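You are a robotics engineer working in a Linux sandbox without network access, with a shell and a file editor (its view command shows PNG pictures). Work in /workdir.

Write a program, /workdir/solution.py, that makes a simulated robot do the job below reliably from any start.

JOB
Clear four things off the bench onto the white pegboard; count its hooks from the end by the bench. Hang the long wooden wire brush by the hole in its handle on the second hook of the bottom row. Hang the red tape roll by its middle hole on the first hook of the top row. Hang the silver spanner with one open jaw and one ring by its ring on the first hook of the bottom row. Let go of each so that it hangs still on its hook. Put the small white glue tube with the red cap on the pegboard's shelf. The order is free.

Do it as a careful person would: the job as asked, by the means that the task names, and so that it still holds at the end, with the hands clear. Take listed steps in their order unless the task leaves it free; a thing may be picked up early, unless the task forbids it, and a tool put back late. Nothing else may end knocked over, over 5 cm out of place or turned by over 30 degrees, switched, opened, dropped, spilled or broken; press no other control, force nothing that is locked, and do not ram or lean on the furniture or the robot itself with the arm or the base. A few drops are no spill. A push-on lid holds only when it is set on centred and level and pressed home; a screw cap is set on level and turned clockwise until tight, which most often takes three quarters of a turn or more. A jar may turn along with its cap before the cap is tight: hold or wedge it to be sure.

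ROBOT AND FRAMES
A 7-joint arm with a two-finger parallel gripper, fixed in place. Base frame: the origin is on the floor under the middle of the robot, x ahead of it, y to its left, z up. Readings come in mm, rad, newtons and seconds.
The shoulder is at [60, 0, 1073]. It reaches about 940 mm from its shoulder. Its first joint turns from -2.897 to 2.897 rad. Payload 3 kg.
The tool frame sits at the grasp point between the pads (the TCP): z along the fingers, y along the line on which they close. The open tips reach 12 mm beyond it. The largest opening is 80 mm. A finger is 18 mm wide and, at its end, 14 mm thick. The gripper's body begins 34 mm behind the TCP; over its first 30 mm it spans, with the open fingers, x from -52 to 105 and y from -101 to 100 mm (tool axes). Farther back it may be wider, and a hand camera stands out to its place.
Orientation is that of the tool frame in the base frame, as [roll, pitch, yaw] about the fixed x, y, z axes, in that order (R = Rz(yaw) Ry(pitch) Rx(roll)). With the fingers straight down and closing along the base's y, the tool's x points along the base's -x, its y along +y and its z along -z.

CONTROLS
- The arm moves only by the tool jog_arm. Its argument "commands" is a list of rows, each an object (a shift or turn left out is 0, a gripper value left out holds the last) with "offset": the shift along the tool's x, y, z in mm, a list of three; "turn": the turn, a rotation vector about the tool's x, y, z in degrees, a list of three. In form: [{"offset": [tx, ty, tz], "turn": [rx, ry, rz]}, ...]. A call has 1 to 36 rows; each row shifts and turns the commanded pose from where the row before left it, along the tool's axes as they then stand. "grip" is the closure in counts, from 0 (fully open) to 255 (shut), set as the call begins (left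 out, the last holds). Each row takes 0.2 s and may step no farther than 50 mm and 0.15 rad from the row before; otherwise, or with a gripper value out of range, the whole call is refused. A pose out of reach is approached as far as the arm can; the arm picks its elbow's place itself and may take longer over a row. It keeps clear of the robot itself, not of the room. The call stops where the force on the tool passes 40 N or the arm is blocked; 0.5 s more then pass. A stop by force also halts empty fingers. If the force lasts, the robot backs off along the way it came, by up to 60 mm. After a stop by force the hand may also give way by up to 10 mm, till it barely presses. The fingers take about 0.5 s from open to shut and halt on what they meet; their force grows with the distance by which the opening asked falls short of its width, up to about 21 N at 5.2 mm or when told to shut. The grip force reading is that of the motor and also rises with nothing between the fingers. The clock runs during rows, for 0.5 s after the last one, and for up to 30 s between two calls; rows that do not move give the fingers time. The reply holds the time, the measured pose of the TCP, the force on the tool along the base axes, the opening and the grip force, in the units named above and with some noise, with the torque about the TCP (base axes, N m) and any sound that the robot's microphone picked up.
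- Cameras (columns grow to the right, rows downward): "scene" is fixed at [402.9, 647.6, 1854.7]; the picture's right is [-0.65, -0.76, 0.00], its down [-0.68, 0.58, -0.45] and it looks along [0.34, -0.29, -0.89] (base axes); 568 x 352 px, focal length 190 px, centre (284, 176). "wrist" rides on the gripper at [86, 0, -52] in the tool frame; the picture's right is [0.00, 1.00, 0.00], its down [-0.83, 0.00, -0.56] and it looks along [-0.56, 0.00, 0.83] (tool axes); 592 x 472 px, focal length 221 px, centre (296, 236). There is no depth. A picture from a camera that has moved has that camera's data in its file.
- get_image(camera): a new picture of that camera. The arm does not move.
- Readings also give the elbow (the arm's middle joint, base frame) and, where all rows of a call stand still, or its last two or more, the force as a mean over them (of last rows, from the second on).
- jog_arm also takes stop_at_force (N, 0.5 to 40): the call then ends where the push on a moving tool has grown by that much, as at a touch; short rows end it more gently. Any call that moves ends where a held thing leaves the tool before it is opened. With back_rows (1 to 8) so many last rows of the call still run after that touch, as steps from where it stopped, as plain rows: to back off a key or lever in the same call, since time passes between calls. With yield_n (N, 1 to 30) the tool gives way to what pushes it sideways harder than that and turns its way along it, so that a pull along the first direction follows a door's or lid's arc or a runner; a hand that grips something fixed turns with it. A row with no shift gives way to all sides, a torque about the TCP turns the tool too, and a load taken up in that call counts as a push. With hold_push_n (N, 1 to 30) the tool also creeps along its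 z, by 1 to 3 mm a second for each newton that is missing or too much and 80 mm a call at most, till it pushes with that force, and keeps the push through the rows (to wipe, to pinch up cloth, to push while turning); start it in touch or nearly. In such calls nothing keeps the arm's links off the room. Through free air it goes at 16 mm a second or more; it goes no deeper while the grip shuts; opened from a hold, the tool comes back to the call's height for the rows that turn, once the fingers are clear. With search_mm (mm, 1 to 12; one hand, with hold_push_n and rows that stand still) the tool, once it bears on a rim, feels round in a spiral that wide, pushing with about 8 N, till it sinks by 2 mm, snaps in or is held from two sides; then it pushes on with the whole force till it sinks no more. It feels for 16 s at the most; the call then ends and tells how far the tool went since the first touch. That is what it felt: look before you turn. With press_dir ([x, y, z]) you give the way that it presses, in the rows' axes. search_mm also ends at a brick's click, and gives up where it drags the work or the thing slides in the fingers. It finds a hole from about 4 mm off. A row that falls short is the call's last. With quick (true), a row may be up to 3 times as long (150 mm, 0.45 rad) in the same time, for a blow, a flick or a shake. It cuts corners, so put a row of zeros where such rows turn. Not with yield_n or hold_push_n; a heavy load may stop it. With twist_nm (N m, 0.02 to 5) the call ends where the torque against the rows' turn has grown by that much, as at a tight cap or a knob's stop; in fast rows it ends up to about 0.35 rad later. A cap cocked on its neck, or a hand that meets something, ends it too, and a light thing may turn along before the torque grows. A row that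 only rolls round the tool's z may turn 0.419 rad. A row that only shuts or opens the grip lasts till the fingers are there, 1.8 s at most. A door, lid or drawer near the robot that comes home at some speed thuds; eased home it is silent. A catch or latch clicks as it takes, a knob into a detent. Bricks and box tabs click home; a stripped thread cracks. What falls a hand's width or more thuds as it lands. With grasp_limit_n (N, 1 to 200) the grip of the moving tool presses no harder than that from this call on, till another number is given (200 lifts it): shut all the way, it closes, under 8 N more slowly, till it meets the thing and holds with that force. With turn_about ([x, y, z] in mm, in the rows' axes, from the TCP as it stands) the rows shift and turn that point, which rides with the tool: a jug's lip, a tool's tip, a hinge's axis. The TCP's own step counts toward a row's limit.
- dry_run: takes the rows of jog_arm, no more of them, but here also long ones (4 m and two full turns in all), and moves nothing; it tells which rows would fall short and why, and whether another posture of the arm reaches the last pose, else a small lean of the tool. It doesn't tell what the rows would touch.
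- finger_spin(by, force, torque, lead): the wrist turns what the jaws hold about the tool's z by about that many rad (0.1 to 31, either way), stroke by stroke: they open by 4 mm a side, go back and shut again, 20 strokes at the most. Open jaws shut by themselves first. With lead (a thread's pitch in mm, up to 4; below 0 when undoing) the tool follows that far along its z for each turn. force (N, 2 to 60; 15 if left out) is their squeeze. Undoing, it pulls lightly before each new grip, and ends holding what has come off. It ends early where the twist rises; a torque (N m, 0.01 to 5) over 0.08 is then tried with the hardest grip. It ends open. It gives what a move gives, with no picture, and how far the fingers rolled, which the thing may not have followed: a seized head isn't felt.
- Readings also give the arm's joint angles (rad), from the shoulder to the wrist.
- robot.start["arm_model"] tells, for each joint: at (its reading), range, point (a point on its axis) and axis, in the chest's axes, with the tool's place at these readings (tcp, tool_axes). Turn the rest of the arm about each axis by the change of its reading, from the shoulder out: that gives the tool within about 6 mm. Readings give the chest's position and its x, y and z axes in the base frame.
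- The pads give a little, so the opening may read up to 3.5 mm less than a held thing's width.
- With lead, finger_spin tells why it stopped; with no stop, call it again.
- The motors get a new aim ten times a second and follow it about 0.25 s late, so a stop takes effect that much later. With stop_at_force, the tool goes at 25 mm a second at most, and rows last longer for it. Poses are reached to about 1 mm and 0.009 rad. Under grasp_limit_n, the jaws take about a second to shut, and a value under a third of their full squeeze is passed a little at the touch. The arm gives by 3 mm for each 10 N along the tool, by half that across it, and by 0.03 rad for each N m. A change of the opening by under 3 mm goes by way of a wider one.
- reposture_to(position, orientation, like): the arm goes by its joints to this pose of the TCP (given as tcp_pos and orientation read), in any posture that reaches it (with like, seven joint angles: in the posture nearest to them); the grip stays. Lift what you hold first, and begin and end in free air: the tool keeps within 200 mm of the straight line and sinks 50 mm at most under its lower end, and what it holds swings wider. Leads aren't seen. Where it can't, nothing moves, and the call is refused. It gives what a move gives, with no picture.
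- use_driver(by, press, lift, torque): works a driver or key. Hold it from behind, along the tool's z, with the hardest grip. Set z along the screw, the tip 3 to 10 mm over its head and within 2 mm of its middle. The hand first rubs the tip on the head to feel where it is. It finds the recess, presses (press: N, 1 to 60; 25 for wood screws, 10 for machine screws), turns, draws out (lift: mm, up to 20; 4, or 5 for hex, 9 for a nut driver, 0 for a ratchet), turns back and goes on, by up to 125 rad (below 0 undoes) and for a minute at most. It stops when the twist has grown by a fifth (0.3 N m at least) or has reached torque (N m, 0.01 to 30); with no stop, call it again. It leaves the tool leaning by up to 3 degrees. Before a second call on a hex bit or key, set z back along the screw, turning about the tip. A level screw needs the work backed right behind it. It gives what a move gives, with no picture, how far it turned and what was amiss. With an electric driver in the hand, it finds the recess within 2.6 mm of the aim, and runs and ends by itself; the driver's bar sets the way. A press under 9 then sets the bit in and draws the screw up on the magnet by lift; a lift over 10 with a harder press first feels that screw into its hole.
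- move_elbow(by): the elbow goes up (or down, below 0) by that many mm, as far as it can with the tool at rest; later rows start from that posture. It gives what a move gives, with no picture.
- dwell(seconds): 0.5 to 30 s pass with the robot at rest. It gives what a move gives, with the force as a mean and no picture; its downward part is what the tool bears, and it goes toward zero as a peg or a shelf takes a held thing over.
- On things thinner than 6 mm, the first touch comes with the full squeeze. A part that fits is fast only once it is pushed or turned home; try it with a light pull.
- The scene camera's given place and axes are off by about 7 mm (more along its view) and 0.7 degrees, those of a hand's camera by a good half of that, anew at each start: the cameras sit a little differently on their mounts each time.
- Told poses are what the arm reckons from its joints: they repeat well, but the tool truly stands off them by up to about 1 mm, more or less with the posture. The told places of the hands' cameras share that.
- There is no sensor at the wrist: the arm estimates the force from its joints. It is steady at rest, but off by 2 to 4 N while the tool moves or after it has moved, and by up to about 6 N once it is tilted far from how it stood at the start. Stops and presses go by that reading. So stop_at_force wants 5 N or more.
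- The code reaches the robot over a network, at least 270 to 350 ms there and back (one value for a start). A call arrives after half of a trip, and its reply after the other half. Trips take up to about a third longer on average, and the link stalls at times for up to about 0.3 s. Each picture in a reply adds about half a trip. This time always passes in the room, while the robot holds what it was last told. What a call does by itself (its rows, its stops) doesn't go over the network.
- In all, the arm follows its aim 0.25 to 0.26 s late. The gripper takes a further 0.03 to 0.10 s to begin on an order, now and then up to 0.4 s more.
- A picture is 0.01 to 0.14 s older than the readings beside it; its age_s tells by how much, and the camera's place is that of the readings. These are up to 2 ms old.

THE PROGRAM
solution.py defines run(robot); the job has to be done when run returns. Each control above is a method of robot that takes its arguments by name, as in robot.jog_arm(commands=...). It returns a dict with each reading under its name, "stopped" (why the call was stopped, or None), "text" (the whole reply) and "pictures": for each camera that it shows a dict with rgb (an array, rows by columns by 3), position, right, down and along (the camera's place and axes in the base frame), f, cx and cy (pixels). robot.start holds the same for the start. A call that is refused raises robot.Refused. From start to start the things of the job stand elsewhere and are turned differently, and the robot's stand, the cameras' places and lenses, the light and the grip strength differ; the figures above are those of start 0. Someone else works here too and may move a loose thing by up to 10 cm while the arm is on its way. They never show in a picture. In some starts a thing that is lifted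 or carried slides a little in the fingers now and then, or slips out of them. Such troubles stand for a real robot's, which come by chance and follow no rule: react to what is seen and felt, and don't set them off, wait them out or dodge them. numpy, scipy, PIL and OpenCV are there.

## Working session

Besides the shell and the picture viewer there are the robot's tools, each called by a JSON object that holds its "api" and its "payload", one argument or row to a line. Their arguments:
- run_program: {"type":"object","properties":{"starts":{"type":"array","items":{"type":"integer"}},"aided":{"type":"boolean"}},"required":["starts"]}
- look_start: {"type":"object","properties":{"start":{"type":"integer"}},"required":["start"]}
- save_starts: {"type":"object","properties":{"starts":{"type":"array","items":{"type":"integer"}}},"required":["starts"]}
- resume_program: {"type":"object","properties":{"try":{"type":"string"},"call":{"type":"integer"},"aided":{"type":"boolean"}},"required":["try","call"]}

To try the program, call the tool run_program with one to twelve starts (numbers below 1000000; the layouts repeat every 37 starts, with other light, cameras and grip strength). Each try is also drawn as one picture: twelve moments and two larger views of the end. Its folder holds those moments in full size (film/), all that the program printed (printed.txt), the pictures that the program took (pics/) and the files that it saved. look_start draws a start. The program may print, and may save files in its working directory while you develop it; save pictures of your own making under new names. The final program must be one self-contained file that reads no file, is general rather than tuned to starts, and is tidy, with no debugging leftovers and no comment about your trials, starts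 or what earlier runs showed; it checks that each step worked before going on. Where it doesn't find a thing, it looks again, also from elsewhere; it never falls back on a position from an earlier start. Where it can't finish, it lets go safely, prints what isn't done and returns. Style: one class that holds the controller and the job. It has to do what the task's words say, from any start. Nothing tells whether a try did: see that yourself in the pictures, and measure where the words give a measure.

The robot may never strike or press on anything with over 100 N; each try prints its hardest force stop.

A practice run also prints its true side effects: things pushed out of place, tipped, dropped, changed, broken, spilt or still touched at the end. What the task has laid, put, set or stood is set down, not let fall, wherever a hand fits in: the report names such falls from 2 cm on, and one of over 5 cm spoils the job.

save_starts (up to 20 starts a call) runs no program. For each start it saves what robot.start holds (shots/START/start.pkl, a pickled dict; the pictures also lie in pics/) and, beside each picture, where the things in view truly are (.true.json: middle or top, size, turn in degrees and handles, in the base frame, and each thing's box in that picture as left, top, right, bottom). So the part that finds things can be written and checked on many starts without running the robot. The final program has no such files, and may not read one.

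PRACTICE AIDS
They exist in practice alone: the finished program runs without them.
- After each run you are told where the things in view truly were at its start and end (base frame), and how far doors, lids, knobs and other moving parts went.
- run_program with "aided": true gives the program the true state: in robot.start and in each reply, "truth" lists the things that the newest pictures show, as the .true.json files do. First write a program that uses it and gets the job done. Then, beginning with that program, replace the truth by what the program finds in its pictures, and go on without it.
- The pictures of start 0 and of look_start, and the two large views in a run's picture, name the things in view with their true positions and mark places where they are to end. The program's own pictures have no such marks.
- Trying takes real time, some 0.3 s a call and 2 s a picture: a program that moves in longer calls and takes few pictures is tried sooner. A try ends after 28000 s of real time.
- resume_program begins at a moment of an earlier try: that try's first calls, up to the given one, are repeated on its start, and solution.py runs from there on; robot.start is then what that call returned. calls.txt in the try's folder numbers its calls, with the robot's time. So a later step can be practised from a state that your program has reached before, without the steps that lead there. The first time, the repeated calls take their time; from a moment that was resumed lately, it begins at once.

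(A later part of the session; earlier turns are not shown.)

View /workdir/v/a.png

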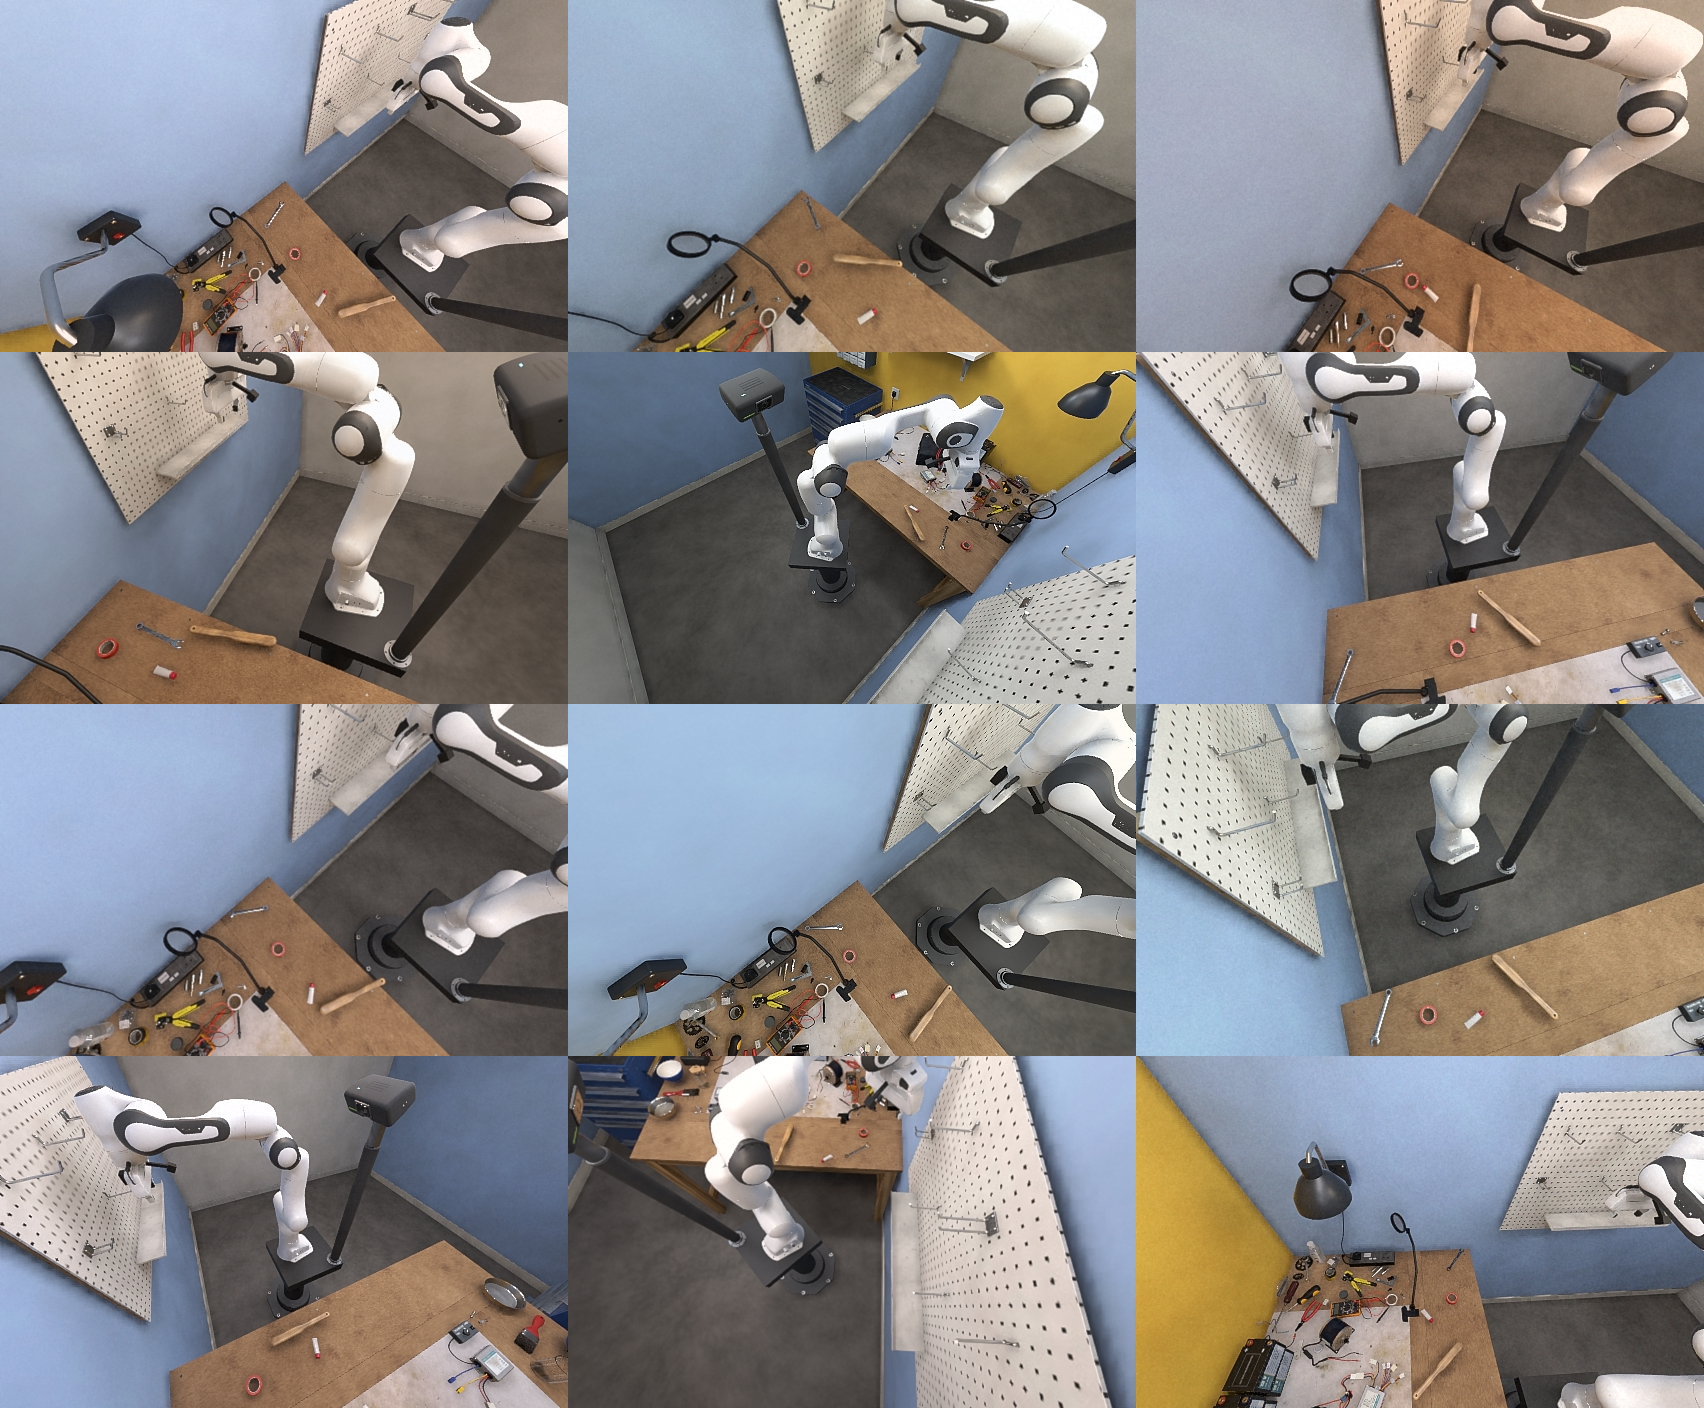

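View /workdir/v/b.png

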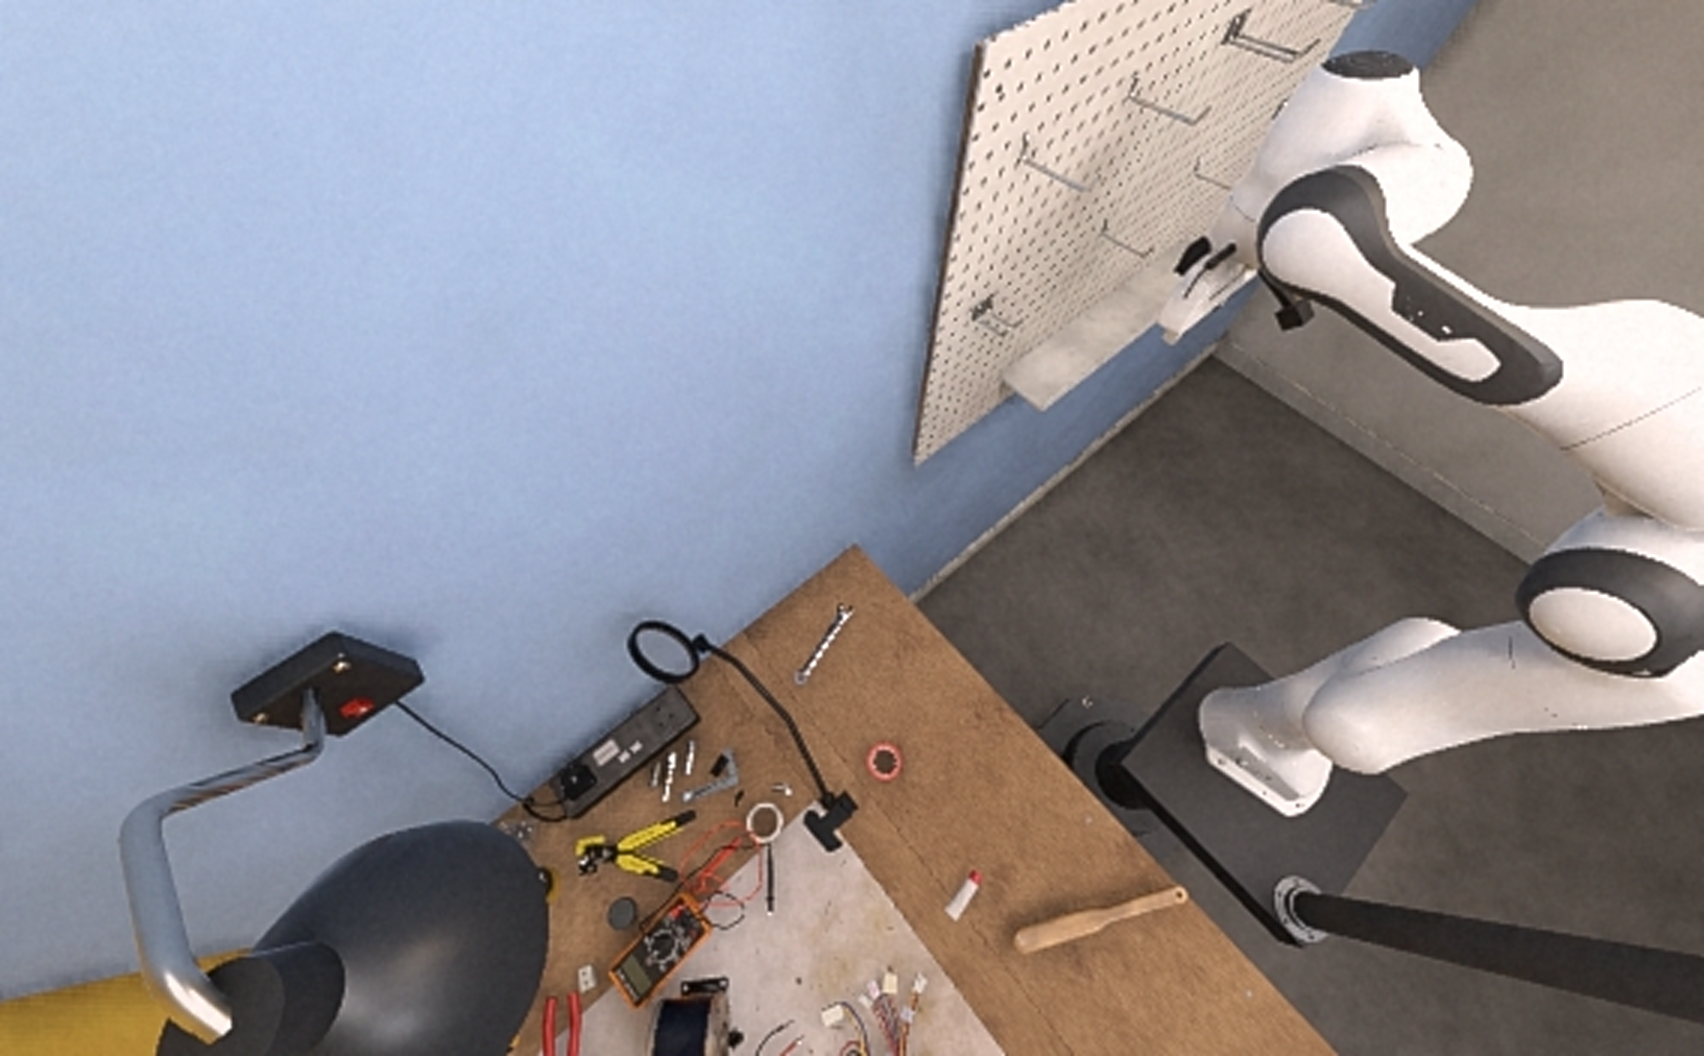

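```bash
cd /workdir; cat > dev/common.py <<'E'
import pickle,json,numpy as np,cv2
from PIL import Image
def truth(s):
    return {x['name']:x for x in json.load(open(f'/workdir/shots/{s}/pics/000_scene.true.json'))['things']}
def start(s): return pickle.load(open(f'/workdir/shots/{s}/start.pkl','rb'))
def Rz(a):
    c,s=np.cos(a),np.sin(a); return np.array([[c,-s,0],[s,c,0],[0,0,1.]])
def room(s):
    "base = R@room+t ; room = base frame of start 0"
    t=truth(s%37); sh=t['pegboard shelf']; R=Rz(np.radians(sh['yaw']+90))
    return R, np.array(sh['top'])-R@np.array([710,-250,1108.])
E
python3 -c "
import sys;sys.path.insert(0,'dev')
from common import *
im=np.full((1100,1300,3),255,np.uint8)
P=lambda p:(int(p[0]+350),int(950-p[1]))
for s in range(37):
    R,t=room(s); T=truth(s)
    b=R.T@(np.array([60,0,0])-t)
    cv2.circle(im,P(b),5,(0,0,0),-1 if R[0,0]>.9 else 1)
    o=[]
    for n,c in [('wire brush',(200,140,0)),('insulating tape roll',(255,0,0)),('spanner',(0,0,255)),('glue tube',(0,160,0))]:
        x=T[n];p=R.T@(np.array(x['centre'])-t);d=R.T@Rz(np.radians(x['yaw']))[:,0]*x['size'][0]/2
        if 'tape' in n: cv2.circle(im,P(p),28,c,1)
        else: cv2.line(im,P(p-d),P(p+d),c,2);cv2.circle(im,P(p-d),5,c,1)
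        cv2.putText(im,str(s),P(p),0,.4,(0,0,0))
    print(s,b.round()[:2],round(np.degrees(np.arctan2(R[0,1],R[0,0]))),[k for k in T if 'peg' not in k][4:], (R.T@(np.array(start(s)['tcp_pos'])-t)).round())
cv2.line(im,P((755,-500)),P((755,900)),(0,0,0))
for x in range(-300,900,100): cv2.putText(im,str(x),P((x,-140)),0,.5,(0,0,0))
for y in range(-100,900,100): cv2.putText(im,str(y),P((-340,y)),0,.5,(0,0,0))
Image.fromarray(im).save('v/a.png')
print(truth(25))
"
```

```text
0 [60.  0.] 0 [] [ 566.  -88. 1306.]
1 [ 110. -100.] 0 [] [ 623. -115. 1307.]
2 [110. -50.] 0 [] [ 622.  -81. 1306.]
3 [10.  0.] 0 [] [ 507. -124. 1306.]
4 [ 42. -58.] 45 [] [ 342.  359. 1306.]
5 [110.   0.] 0 [] [ 619.  -64. 1306.]
6 [ 110. -100.] 0 [] [ 623. -110. 1306.]
7 [ 210. -100.] 0 [] [ 599.  -55. 1306.]
8 [ 210. -200.] 0 [] [ 594. -123. 1306.]
9 [110. -50.] 0 [] [ 621. -101. 1306.]
10 [192. -58.] 45 [] [ 623.  222. 1306.]
11 [60.  0.] 0 [] [ 562. -105. 1306.]
12 [ 60. -50.] 0 [] [ 569. -112. 1306.]
13 [60.  0.] 0 [] [ 566.  -85. 1306.]
14 [ 110. -100.] 0 [] [ 623. -104. 1306.]
15 [60.  0.] 0 [] [ 562. -108. 1307.]
16 [110. -50.] 0 [] [ 622.  -83. 1306.]
17 [ 60. -50.] 0 [] [ 567. -127. 1306.]
18 [ 60. -50.] 0 [] [ 566. -137. 1306.]
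19 [60.  0.] 0 [] [ 563.  -98. 1306.]
20 [  60. -100.] 0 [] [ 572. -131. 1306.]
21 [ 110. -100.] 0 [] [ 623.  -97. 1306.]
22 [60.  0.] 0 [] [ 559. -118. 1306.]
23 [10.  0.] 0 [] [ 513. -103. 1307.]
24 [-8. 43.] 45 [] [ 359.  401. 1306.]
25 [42. 42.] 45 ['magnifier lens'] [ 409.  401. 1306.]
26 [260. -50.] 0 [] [ 540.  -52. 1306.]
27 [-8. -7.] 45 [] [ 327.  381. 1307.]
28 [60.  0.] 0 [] [ 565.  -93. 1306.]
29 [ 60. -50.] 0 [] [ 569. -115. 1306.]
30 [ 210. -200.] 0 [] [ 591. -294. 1306.]
31 [42. -7.] 45 [] [ 362.  393. 1306.]
32 [42. 42.] 45 ['magnifier lens'] [ 401.  409. 1306.]
33 [ 60. -50.] 0 [] [ 571.  -99. 1306.]
34 [ 92. -58.] 45 [] [ 370.  374. 1306.]
35 [ 10. -50.] 0 [] [ 519. -116. 1306.]
36 [110. -50.] 0 [] [ 621.  -97. 1306.]
{'wire brush': {'name': 'wire brush', 'centre': [452.0, 241.0, 840.0], 'size': [266.0, 30.0, 40.0], 'yaw': 171.0, 'tilt': 0, 'foot_top_z': [820.0, 860.0], 'handles': [[527.0, 230.0, 853.0]], 'box': [104, 187, 160, 241]}, 'bottom second pegboard hook': {'name': 'bottom second pegboard hook', 'top': [406.0, -597.0, 1303.0], 'size': [6.0, 38.0], 'yaw': -135.0}, 'insulating tape roll': {'name': 'insulating tape roll', 'centre': [750.0, -124.0, 829.0], 'size': [56.0, 56.0, 18.0], 'yaw': -73.0, 'tilt': 0, 'foot_top_z': [820.0, 837.0], 'box': [242, 177, 255, 188]}, 'top left pegboard hook': {'name': 'top left pegboard hook', 'top': [580.0, -413.0, 1507.0], 'size': [6.0, 42.0], 'yaw': -135.0}, 'spanner': {'name': 'spanner', 'centre': [610.0, -112.0, 824.0], 'size': [174.0, 30.0, 9.0], 'yaw': -49.0, 'tilt': 1, 'foot_top_z': [818.0, 829.0], 'handles': [[609.0, -113.0, 824.0]], 'box': [213, 198, 253, 215]}, 'bottom left pegboard hook': {'name': 'bottom left pegboard hook', 'top': [597.0, -430.0, 1302.0], 'size': [6.0, 25.0], 'yaw': -135.0}, 'glue tube':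 {'name': 'glue tube', 'centre': [645.0, 102.0, 826.0], 'size': [72.0, 22.0, 17.0], 'yaw': 8.0, 'tilt': 9, 'foot_top_z': [813.0, 840.0], 'box': [187, 181, 197, 195]}, 'pegboard shelf': {'name': 'pegboard shelf', 'top': [326.0, -679.0, 1108.0], 'size': [532.0, 90.0], 'yaw': -135.0}, 'magnifier lens': {'name': 'magnifier lens', 'centre': [989.0, -1.0, 1149.0], 'handles': [[1008.0, 18.0, 1186.0]], 'moves': 'turns', 'axis': [-0.71, 0.71, 0.0], 'pivot': [962.0, -28.0, 1095.0], 'now': 0.0, 'shut_open': [0.0, 55.0], 'box': [225, 76, 247, 101]}}
```

View /workdir/v/a.png

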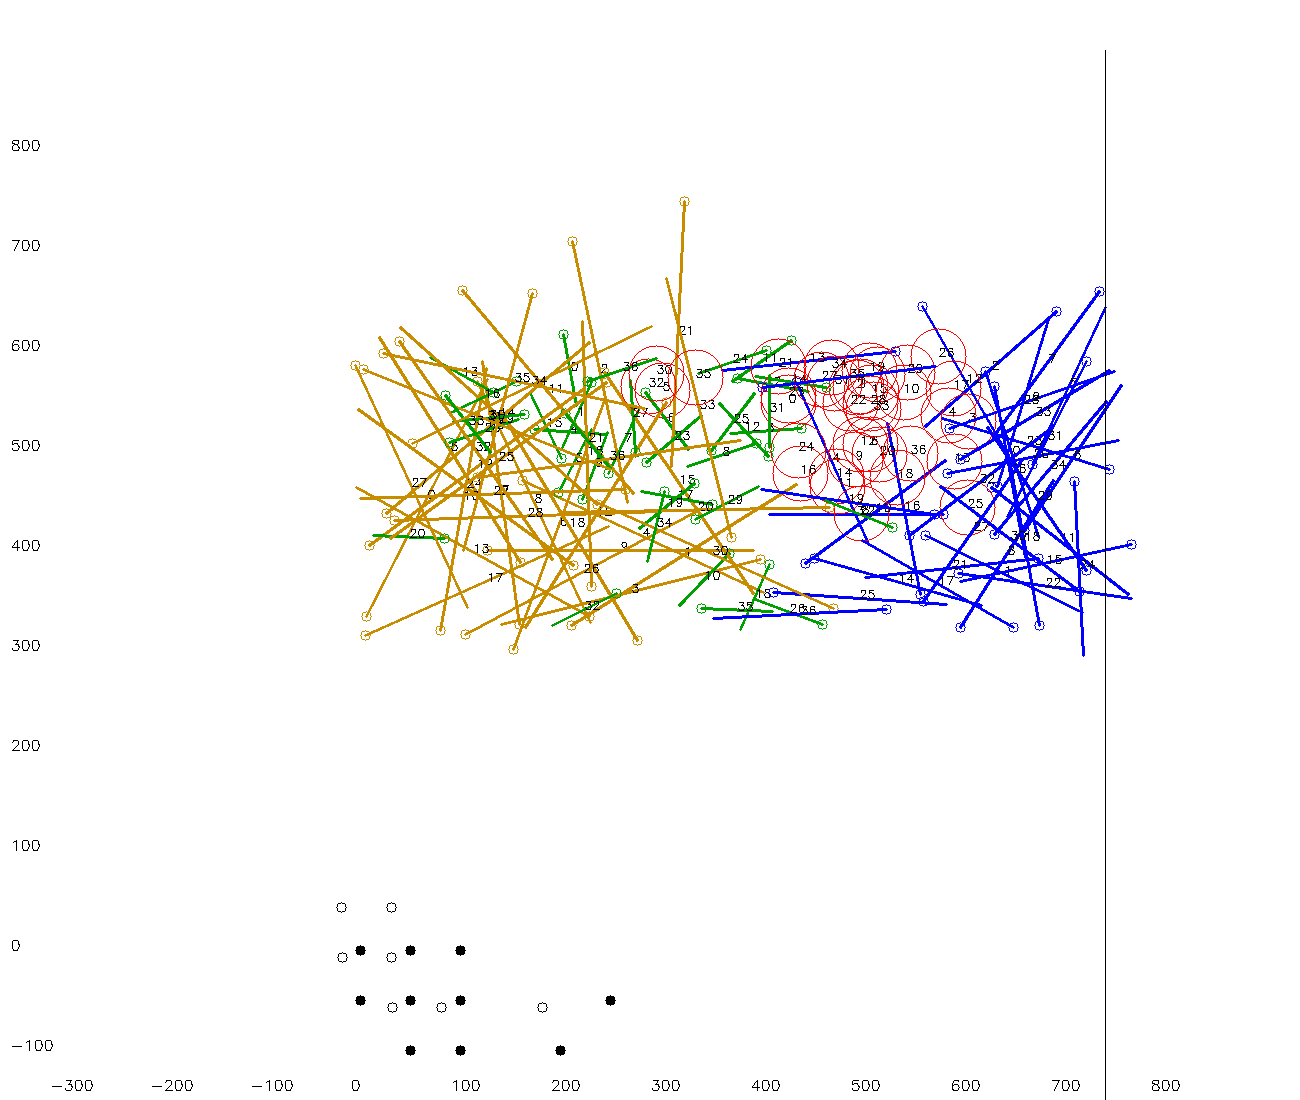

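```bash
cd /workdir; cat > dev/base.py <<'E'
import pickle, numpy as np, cv2
from scipy.spatial.transform import Rotation as Rot
def unit(v): v=np.asarray(v,float); return v/np.linalg.norm(v)
CAM=np.array([86,0,-52.]); CAMR=np.array([[0,1,0],[-.8266,0,-.5628],[-.5628,0,.8266]]).T
class B:
    def __init__(s,robot):
        s.r=robot; s.upd(robot.start); s.log=[]
    def upd(s,o):
        s.o=o; s.p=np.array(o['tcp_pos'],float); s.R=Rot.from_euler('xyz',o['orientation']).as_matrix(); return o
    def rows(s,p,R,step=40,ang=.12):
        rv=Rot.from_matrix(s.R.T@R).as_rotvec(); d=np.array(p)-s.p
        n=int(max(1,np.ceil(np.linalg.norm(d)/step),np.ceil(np.linalg.norm(rv)/ang)))
        out=[];Rc=s.R
        for i in range(n):
            out.append(dict(offset=(Rc.T@d/n).tolist(),turn=np.degrees(rv/n).tolist())); Rc=Rc@Rot.from_rotvec(rv/n).as_matrix()
        return out
    def go(s,p,R=None,step=40,ang=.12,**k):
        R=s.R if R is None else R
        rows=s.rows(p,R,step,ang)
        for i in range(0,len(rows),36):
            s.upd(s.r.jog_arm(commands=rows[i:i+36],**k))
            if s.o['stopped']: print('STOP',s.o['text']); break
        print('go',np.round(p),'err',(s.p-p).round(1),Rot.from_matrix(R.T@s.R).as_rotvec().round(3),s.o['joint angles'],s.o['contact_force'],s.o['width'],s.o['time_s'])
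    def campose(s,c,target,down):
        a=unit(np.array(target)-c); r=unit(np.cross(down,a)); d=np.cross(a,r)
        R=np.c_[r,d,a]@CAMR.T
        return np.array(c)-R@CAM,R
    def shot(s,cam='wrist'):
        o=s.r.get_image(camera=cam); s.log.append(o); pickle.dump(s.log,open('log.pkl','wb')); return o
E
cat dev/base.py > solution.py; cat >> solution.py <<'E'
def run(robot):
    b=B(robot)
    R0=b.R
    b.go([450,0,1350],R0)
    def v(c,t,d=(0,0,1)):
        b.go(*b.campose(np.array(c,float),t,d)); b.upd(robot.dwell(seconds=.5)); return b.shot()
    print(v([400,0,1350],[755,0,1350])['text'])
    v([450,-100,1400],[755,-100,1400])
    for h in ([705,118,1305],[675,-136,1305],[665,118,1510]):
        h=np.array(h)
        v(h+[-160,0,10],h)
        v(h+[-130,100,10],h)
        v(h+[-130,-100,10],h)
    b.go([400,100,1300],R0)
    R1=Rot.from_euler('z',60,degrees=True).as_matrix()@R0
    b.go([300,350,1150],R1); b.shot()
    def over(p,yaw,z):
        R=Rot.from_euler('z',yaw,degrees=True).as_matrix()@R0
        b.go([p[0],p[1],max(z,930)],R); b.go([p[0],p[1],z],R); robot.dwell(seconds=.5); b.shot()
    over([43,384],63,980); over([43,384],63,890)
    over([220,580],100,900)
    over([438,548],60,900)
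    over([620,480],80,900);over([662,496],108,870)
    b.shot('scene')
    print(robot.dry_run(commands=[dict(offset=[0,0,-100]),dict(offset=[-600,0,0])]))
E
```

```text
(no output)
```

{"api": "run_program", "payload": {
  "starts": [0],
  "aided": true
}}

```text
start 0: the program ran to its end; ended at 83 s after 63 calls; force stops 0; side effects: none; picture: runs/004_start0/film.png
truly, at the start (base frame, mm): wire brush middle [77.0, 452.0, 840.0], turned 63.0 degrees; bottom second pegboard hook top [709.0, -136.0, 1303.0], turned -90.0 degrees; insulating tape roll middle [438.0, 548.0, 829.0], turned -101.0 degrees; top left pegboard hook top [703.0, 118.0, 1507.0], turned -90.0 degrees; spanner middle [662.0, 496.0, 824.0], turned -72.0 degrees; bottom left pegboard hook top [726.0, 118.0, 1302.0], turned -90.0 degrees; glue tube middle [220.0, 580.0, 826.0], turned -80.0 degrees; pegboard shelf top [710.0, -250.0, 1108.0], turned -90.0 degrees
truly, at the end (base frame, mm): wire brush middle [132.0, 509.0, 840.0], turned 63.0 degrees; bottom second pegboard hook top [709.0, -136.0, 1303.0], turned -90.0 degrees; insulating tape roll middle [438.0, 548.0, 829.0], turned -101.0 degrees; top left pegboard hook top [703.0, 118.0, 1507.0], turned -90.0 degrees; spanner middle [662.0, 496.0, 824.0], turned -72.0 degrees; bottom left pegboard hook top [726.0, 118.0, 1302.0], turned -90.0 degrees; glue tube middle [220.0, 580.0, 826.0], turned -80.0 degrees; pegboard shelf top [710.0, -250.0, 1108.0], turned -90.0 degrees; socket adapter middle [519.0, 702.0, 825.0], turned -124.0 degrees; fuse holder middle [611.0, 761.0, 827.0], turned -71.0 degrees; cable clip middle [551.0, 765.0, 824.0], turned -62.0 degrees; steel bracket middle [613.0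, 783.0, 827.0], turned -112.0 degrees; deep socket middle [654.0, 792.0, 827.0], turned -43.0 degrees; double-sided tape roll middle [494.0, 753.0, 828.0], turned 0.0 degrees; socket extension bar middle [652.0, 834.0, 827.0], turned -44.0 degrees; magnifier lens middle [700.0, 699.0, 1149.0], turned to 0.0 degrees (shut 0.0, open 55.0)
truly, parts that move: magnifier lens turns from 0 (shut) to 55 (open) degrees: 0 at the start, 0 to 0 on the way, 0 at the end
 rad; no clear posture reaches the last pose from here)', 'would fall short': 'row 2 (row 2: the arm is stretched; short by 548.0 mm and 0.0 rad; no clear posture reaches the last pose from here)', 'truth': [{'name': 'wire brush', 'centre': [132.0, 509.0, 840.0], 'size': [266.0, 30.0, 40.0], 'yaw': 63.0, 'tilt': 0, 'foot_top_z': [820.0, 860.0], 'handles': [[98.0, 441.0, 853.0]]}, {'name': 'bottom second pegboard hook', 'top': [709.0, -136.0, 1303.0], 'size': [6.0, 38.0], 'yaw': -90.0}, {'name': 'insulating tape roll', 'centre': [438.0, 548.0, 829.0], 'size': [56.0, 56.0, 18.0], 'yaw': -101.0, 'tilt': 0, 'foot_top_z': [820.0, 837.0]}, {'name': 'top left pegboard hook', 'top': [703.0, 118.0, 1507.0], 'size': [6.0, 42.0], 'yaw': -90.0}, {'name': 'spanner', 'centre': [662.0, 496.0, 824.0], 'size': [174.0, 30.0, 9.0], 'yaw': -72.0, 'tilt': 1, 'foot_top_z': [818.0, 829.0], 'handles': [[662.0, 495.0, 824.0]]}, {'name': 'bottom left pegboard hook', 'top': [726.0, 118.0, 1302.0], 'size': [6.0, 25.0], 'yaw': -90.0}, {'name': 'glue tube', 'centre': [220.0, 580.0, 826.0], 'size': [72.0, 22.0, 17.0], 'yaw': -80.0, 'tilt': 9, 'foot_top_z': [813.0, 840.0]}, {'name': 'pegboard shelf', 'top': [710.0, -250.0, 1108.0], 'size': [532.0, 90.0], 'yaw': -90.0}, {'name': 'socket adapter', 'centre': [519.0, 702.0, 825.0], 'size': [27.0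, 10.0, 10.0], 'yaw': -124.0, 'tilt': 0, 'foot_top_z': [820.0, 830.0]}, {'name': 'fuse holder', 'centre': [611.0, 761.0, 827.0], 'size': [34.0, 16.0, 12.0], 'yaw': -71.0, 'tilt': 3, 'foot_top_z': [820.0, 834.0]}, {'name': 'cable clip', 'centre': [551.0, 765.0, 824.0], 'size': [24.0, 11.0, 8.0], 'yaw': -62.0, 'tilt': 0, 'foot_top_z': [820.0, 827.0]}, {'name': 'steel bracket', 'centre': [613.0, 783.0, 827.0], 'size': [92.0, 61.0, 14.0], 'yaw': -112.0, 'tilt': 0, 'foot_top_z': [820.0, 834.0]}, {'name': 'deep socket', 'centre': [654.0, 792.0, 827.0], 'size': [50.0, 14.0, 14.0], 'yaw': -43.0, 'tilt': 0, 'foot_top_z': [820.0, 834.0]}, {'name': 'double-sided tape roll', 'centre': [494.0, 753.0, 828.0], 'size': [55.0, 55.0, 16.0], 'yaw': 0.0, 'tilt': 0, 'foot_top_z': [820.0, 836.0]}, {'name': 'socket extension bar', 'centre': [652.0, 834.0, 827.0], 'size': [75.0, 17.0, 17.0], 'yaw': -44.0, 'tilt': 23, 'foot_top_z': [813.0, 841.0]}, {'name': 'magnifier lens', 'centre': [700.0, 699.0, 1149.0], 'handles': [[700.0, 725.0, 1186.0]], 'moves': 'turns', 'axis': [-1.0, 0.0, 0.0], 'pivot': [700.0, 661.0, 1095.0], 'now': 0.0, 'shut_open': [0.0, 55.0]}], 'pictures': {}}
```

```bash
cd /workdir; ls runs/004_start0 runs/004_start0/pics | head -40; cut -c1-260 runs/004_start0/printed.txt; head -5 runs/004_start0/calls.txt | cut -c1-200; python3 -c "
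import sys;sys.path.insert(0,'dev')
from common import *
L=pickle.load(open('runs/004_start0/log.pkl','rb'))
ims=[o['pictures']['wrist']['rgb'] for o in L if 'wrist' in o['pictures']]
print(len(ims), L[0].keys())
Image.fromarray(np.vstack([np.hstack(ims[2+i*3:2+i*3+3]) for i in range(3)])).save('v/a.png')
ims=ims[:2]+ims[11:]
Image.fromarray(np.vstack([np.hstack(ims[i*3:i*3+3]) for i in range(3)])).save('v/b.png')
"
```

```text
runs/004_start0:
calls.txt
film
film.png
log.pkl
pics
printed.txt
solution.py

runs/004_start0/pics:
000_scene.json
000_scene.png
000_wrist.json
000_wrist.png
005_wrist.json
005_wrist.png
008_wrist.json
008_wrist.png
012_wrist.json
012_wrist.png
015_wrist.json
015_wrist.png
019_wrist.json
019_wrist.png
023_wrist.json
023_wrist.png
027_wrist.json
027_wrist.png
030_wrist.json
030_wrist.png
034_wrist.json
034_wrist.png
038_wrist.json
038_wrist.png
041_wrist.json
041_wrist.png
046_wrist.json
046_wrist.png
051_wrist.json
051_wrist.png
go [ 450    0 1350] err [ 0.1  0.6 -0.4] [ 0.001 -0.003  0.001] [-0.037, -0.429, 0.026, 1.787, 0.009, 1.782, -0.01] [-0.3, -0.3, -0.5] 79.9 1.5
go [ 491.    0. 1392.] err [-0.9 -0.7  0.2] [-0.001 -0.001  0.004] [-0.026, -0.815, 0.017, 2.377, 0.035, 0.607, -0.023] [-2.3, 0.3, 1.3] 79.9 4.1
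taken
go [ 541. -100. 1442.] err [1.  0.2 0.5] [-0.005  0.002 -0.002] [0.037, -0.595, -0.201, 2.086, 0.075, 0.684, -0.225] [-2.1, 0.0, 0.8] 79.9 7.4
go [ 639.  118. 1351.] err [ 0.8 -0.6 -0.3] [ 0.005 -0.002  0.003] [-0.098, -0.321, 0.278, 2.058, -0.171, 0.503, 0.325] [-1.6, -1.9, 1.0] 79.9 11.3
go [ 649.  161. 1351.] err [-0.1 -0.6  0. ] [-0.003  0.001  0.002] [-0.372, -0.117, 0.777, 1.702, -0.775, 1.136, 1.276] [-1.4, -0.2, 2.1] 79.9 15.0
go [ 649.   75. 1351.] err [ 0.2  0.  -0.1] [-0.002  0.001 -0.001] [0.304, -0.264, -0.23, 1.946, 0.618, 0.749, -0.909] [-0.5, 0.7, 1.4] 79.9 19.8
go [ 609. -136. 1351.] err [-0.   0.4  0.6] [-0.     0.001  0.001] [-0.061, -0.391, -0.175, 2.119, 0.269, 0.534, -0.422] [-1.6, 0.9, 0.3] 79.9 23.5
go [ 619.  -93. 1351.] err [ 0.1 -0.3  0.2] [ 0.001 -0.006  0.001] [-0.63, -0.396, 0.45, 2.059, -0.4, 0.654, 0.742] [-2.0, 0.4, 0.7] 79.9 27.3
go [ 619. -179. 1351.] err [-0.4  0.8 -0.2] [-0.003  0.003 -0.004] [0.192, -0.173, -0.644, 1.756, 0.763, 1.176, -1.307] [-1.0, -0.7, 1.4] 79.9 32.1
go [ 599.  118. 1556.] err [ 0.6 -0.9  2.1] [0.003 0.002 0.005] [-0.017, -0.229, 0.23, 1.414, -0.152, 1.063, 0.248] [-1.5, -0.9, 1.2] 79.9 36.6
go [ 609.  161. 1556.] err [ 0.5  0.1 -0.5] [0.003 0.001 0.004] [0.129, 0.183, 0.579, 0.857, -0.995, 1.712, 0.974] [-1.8, -0.3, 0.1] 79.9 40.5
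go [ 609.   75. 1556.] err [0.3 0.4 0.9] [-0.005 -0.001 -0.001] [0.037, -0.145, -0.052, 1.299, 0.545, 1.251, -0.649] [-1.3, 0.1, 1.7] 79.9 45.2
go [ 400  100 1300] err [ 0.3 -0.2 -0.7] [-0.002 -0.002  0.001] [-0.122, -0.618, 0.264, 2.044, 0.154, 1.695, 0.112] [0.2, 0.7, 1.8] 79.9 49.7
go [ 300  350 1150] err [-1.  -0.1  0.2] [-0.002  0.005  0.   ] [0.271, -0.52, 0.586, 2.29, 0.288, 1.312, -0.33] [0.4, 0.0, 1.6] 79.9 52.4
go [ 43 384 980] err [ 0.7 -0.5 -1.2] [ 0.001 -0.002 -0.   ] [0.702, -0.583, 0.942, 2.683, 0.592, 0.92, 0.066] [-0.7, 0.5, 0.8] 79.9 55.4
go [ 43 384 980] err [0.2 0.2 0.5] [-0.001 -0.002 -0.   ] [0.702, -0.585, 0.939, 2.679, 0.592, 0.923, 0.066] [0.1, 0.0, 0.2] 79.9 56.4
go [ 43 384 930] err [-0.5 -0.2 -0.6] [-0.001  0.    -0.003] [0.635, -0.443, 1.061, 2.726, 0.592, 0.735, 0.087] [0.3, 0.5, 1.8] 79.9 59.3
go [ 43 384 890] err [ 0.3 -0.2  1.2] [ 0.003 -0.    -0.001] [0.515, -0.297, 1.199, 2.751, 0.524, 0.567, 0.143] [-0.4, 0.9, 1.2] 79.9 60.3
go [220 580 930] err [ 1.2 -0.4 -0.5] [-0.002 -0.002  0.002] [0.408, 0.552, 0.963, 1.983, -0.572, 0.908, -0.072] [-2.6, 0.1, 0.7] 79.9 64.3
go [220 580 900] err [-0.7 -0.3 -0.4] [-0.002 -0.     0.004] [0.45, 0.595, 0.909, 1.991, -0.621, 0.86, -0.037] [-0.8, -1.0, 0.5] 79.9 65.3
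go [438 548 930] err [0.5 0.8 1.7] [ 0.004 -0.002  0.   ] [0.354, 0.639, 0.726, 1.709, -0.499, 0.986, 0.216] [-1.4, 0.5, 1.5] 79.9 69.0
go [438 548 900] err [-0.8 -0.1 -0.6] [-0.002  0.002 -0.003] [0.372, 0.682, 0.696, 1.723, -0.525, 0.934, 0.229] [0.4, 0.5, 1.3] 79.9 70.0
go [620 480 930] err [0.4 0.4 0. ] [0.001 0.005 0.   ] [0.241, 0.871, 0.689, 1.309, -0.564, 1.159, -0.419] [-0.1, 0.0, 0.3] 79.9 74.3
go [620 480 900] err [-0.6  0.5  1.4] [ 0.    -0.009  0.   ] [0.239, 0.899, 0.674, 1.339, -0.574, 1.094, -0.41] [-1.3, 0.2, 1.2] 79.9 75.3
go [662 496 930] err [ 1.5 -0.7 -1.5] [-0.001  0.007  0.001] [0.335, 1.061, 0.696, 0.951, -0.623, 1.309, -0.977] [-0.9, 0.2, 0.3] 79.9 79.5
go [662 496 870] err [0.1 0.6 0.5] [-0.003 -0.002  0.001] [0.339, 1.126, 0.667, 0.984, -0.635, 1.213, -0.965] [-0.1, -0.1, 0.7] 79.9 80.7
{'stopped': None, 'text': 'would fall short: row 2 (row 2: the arm is stretched; short by 548.0 mm and 0.0 rad; no clear posture reaches the last pose from here)', 'would fall short': 'row 2 (row 2: the arm is stretched; short by 548.0 mm and 0.0 rad; no clear
1 1.5 s jog_arm
2 4.1 s jog_arm
3 5.4 s dwell
4 5.7 s get_image
5 7.4 s jog_arm
18 dict_keys(['stopped', 'text', 'taken', 'truth', 'pictures'])
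```

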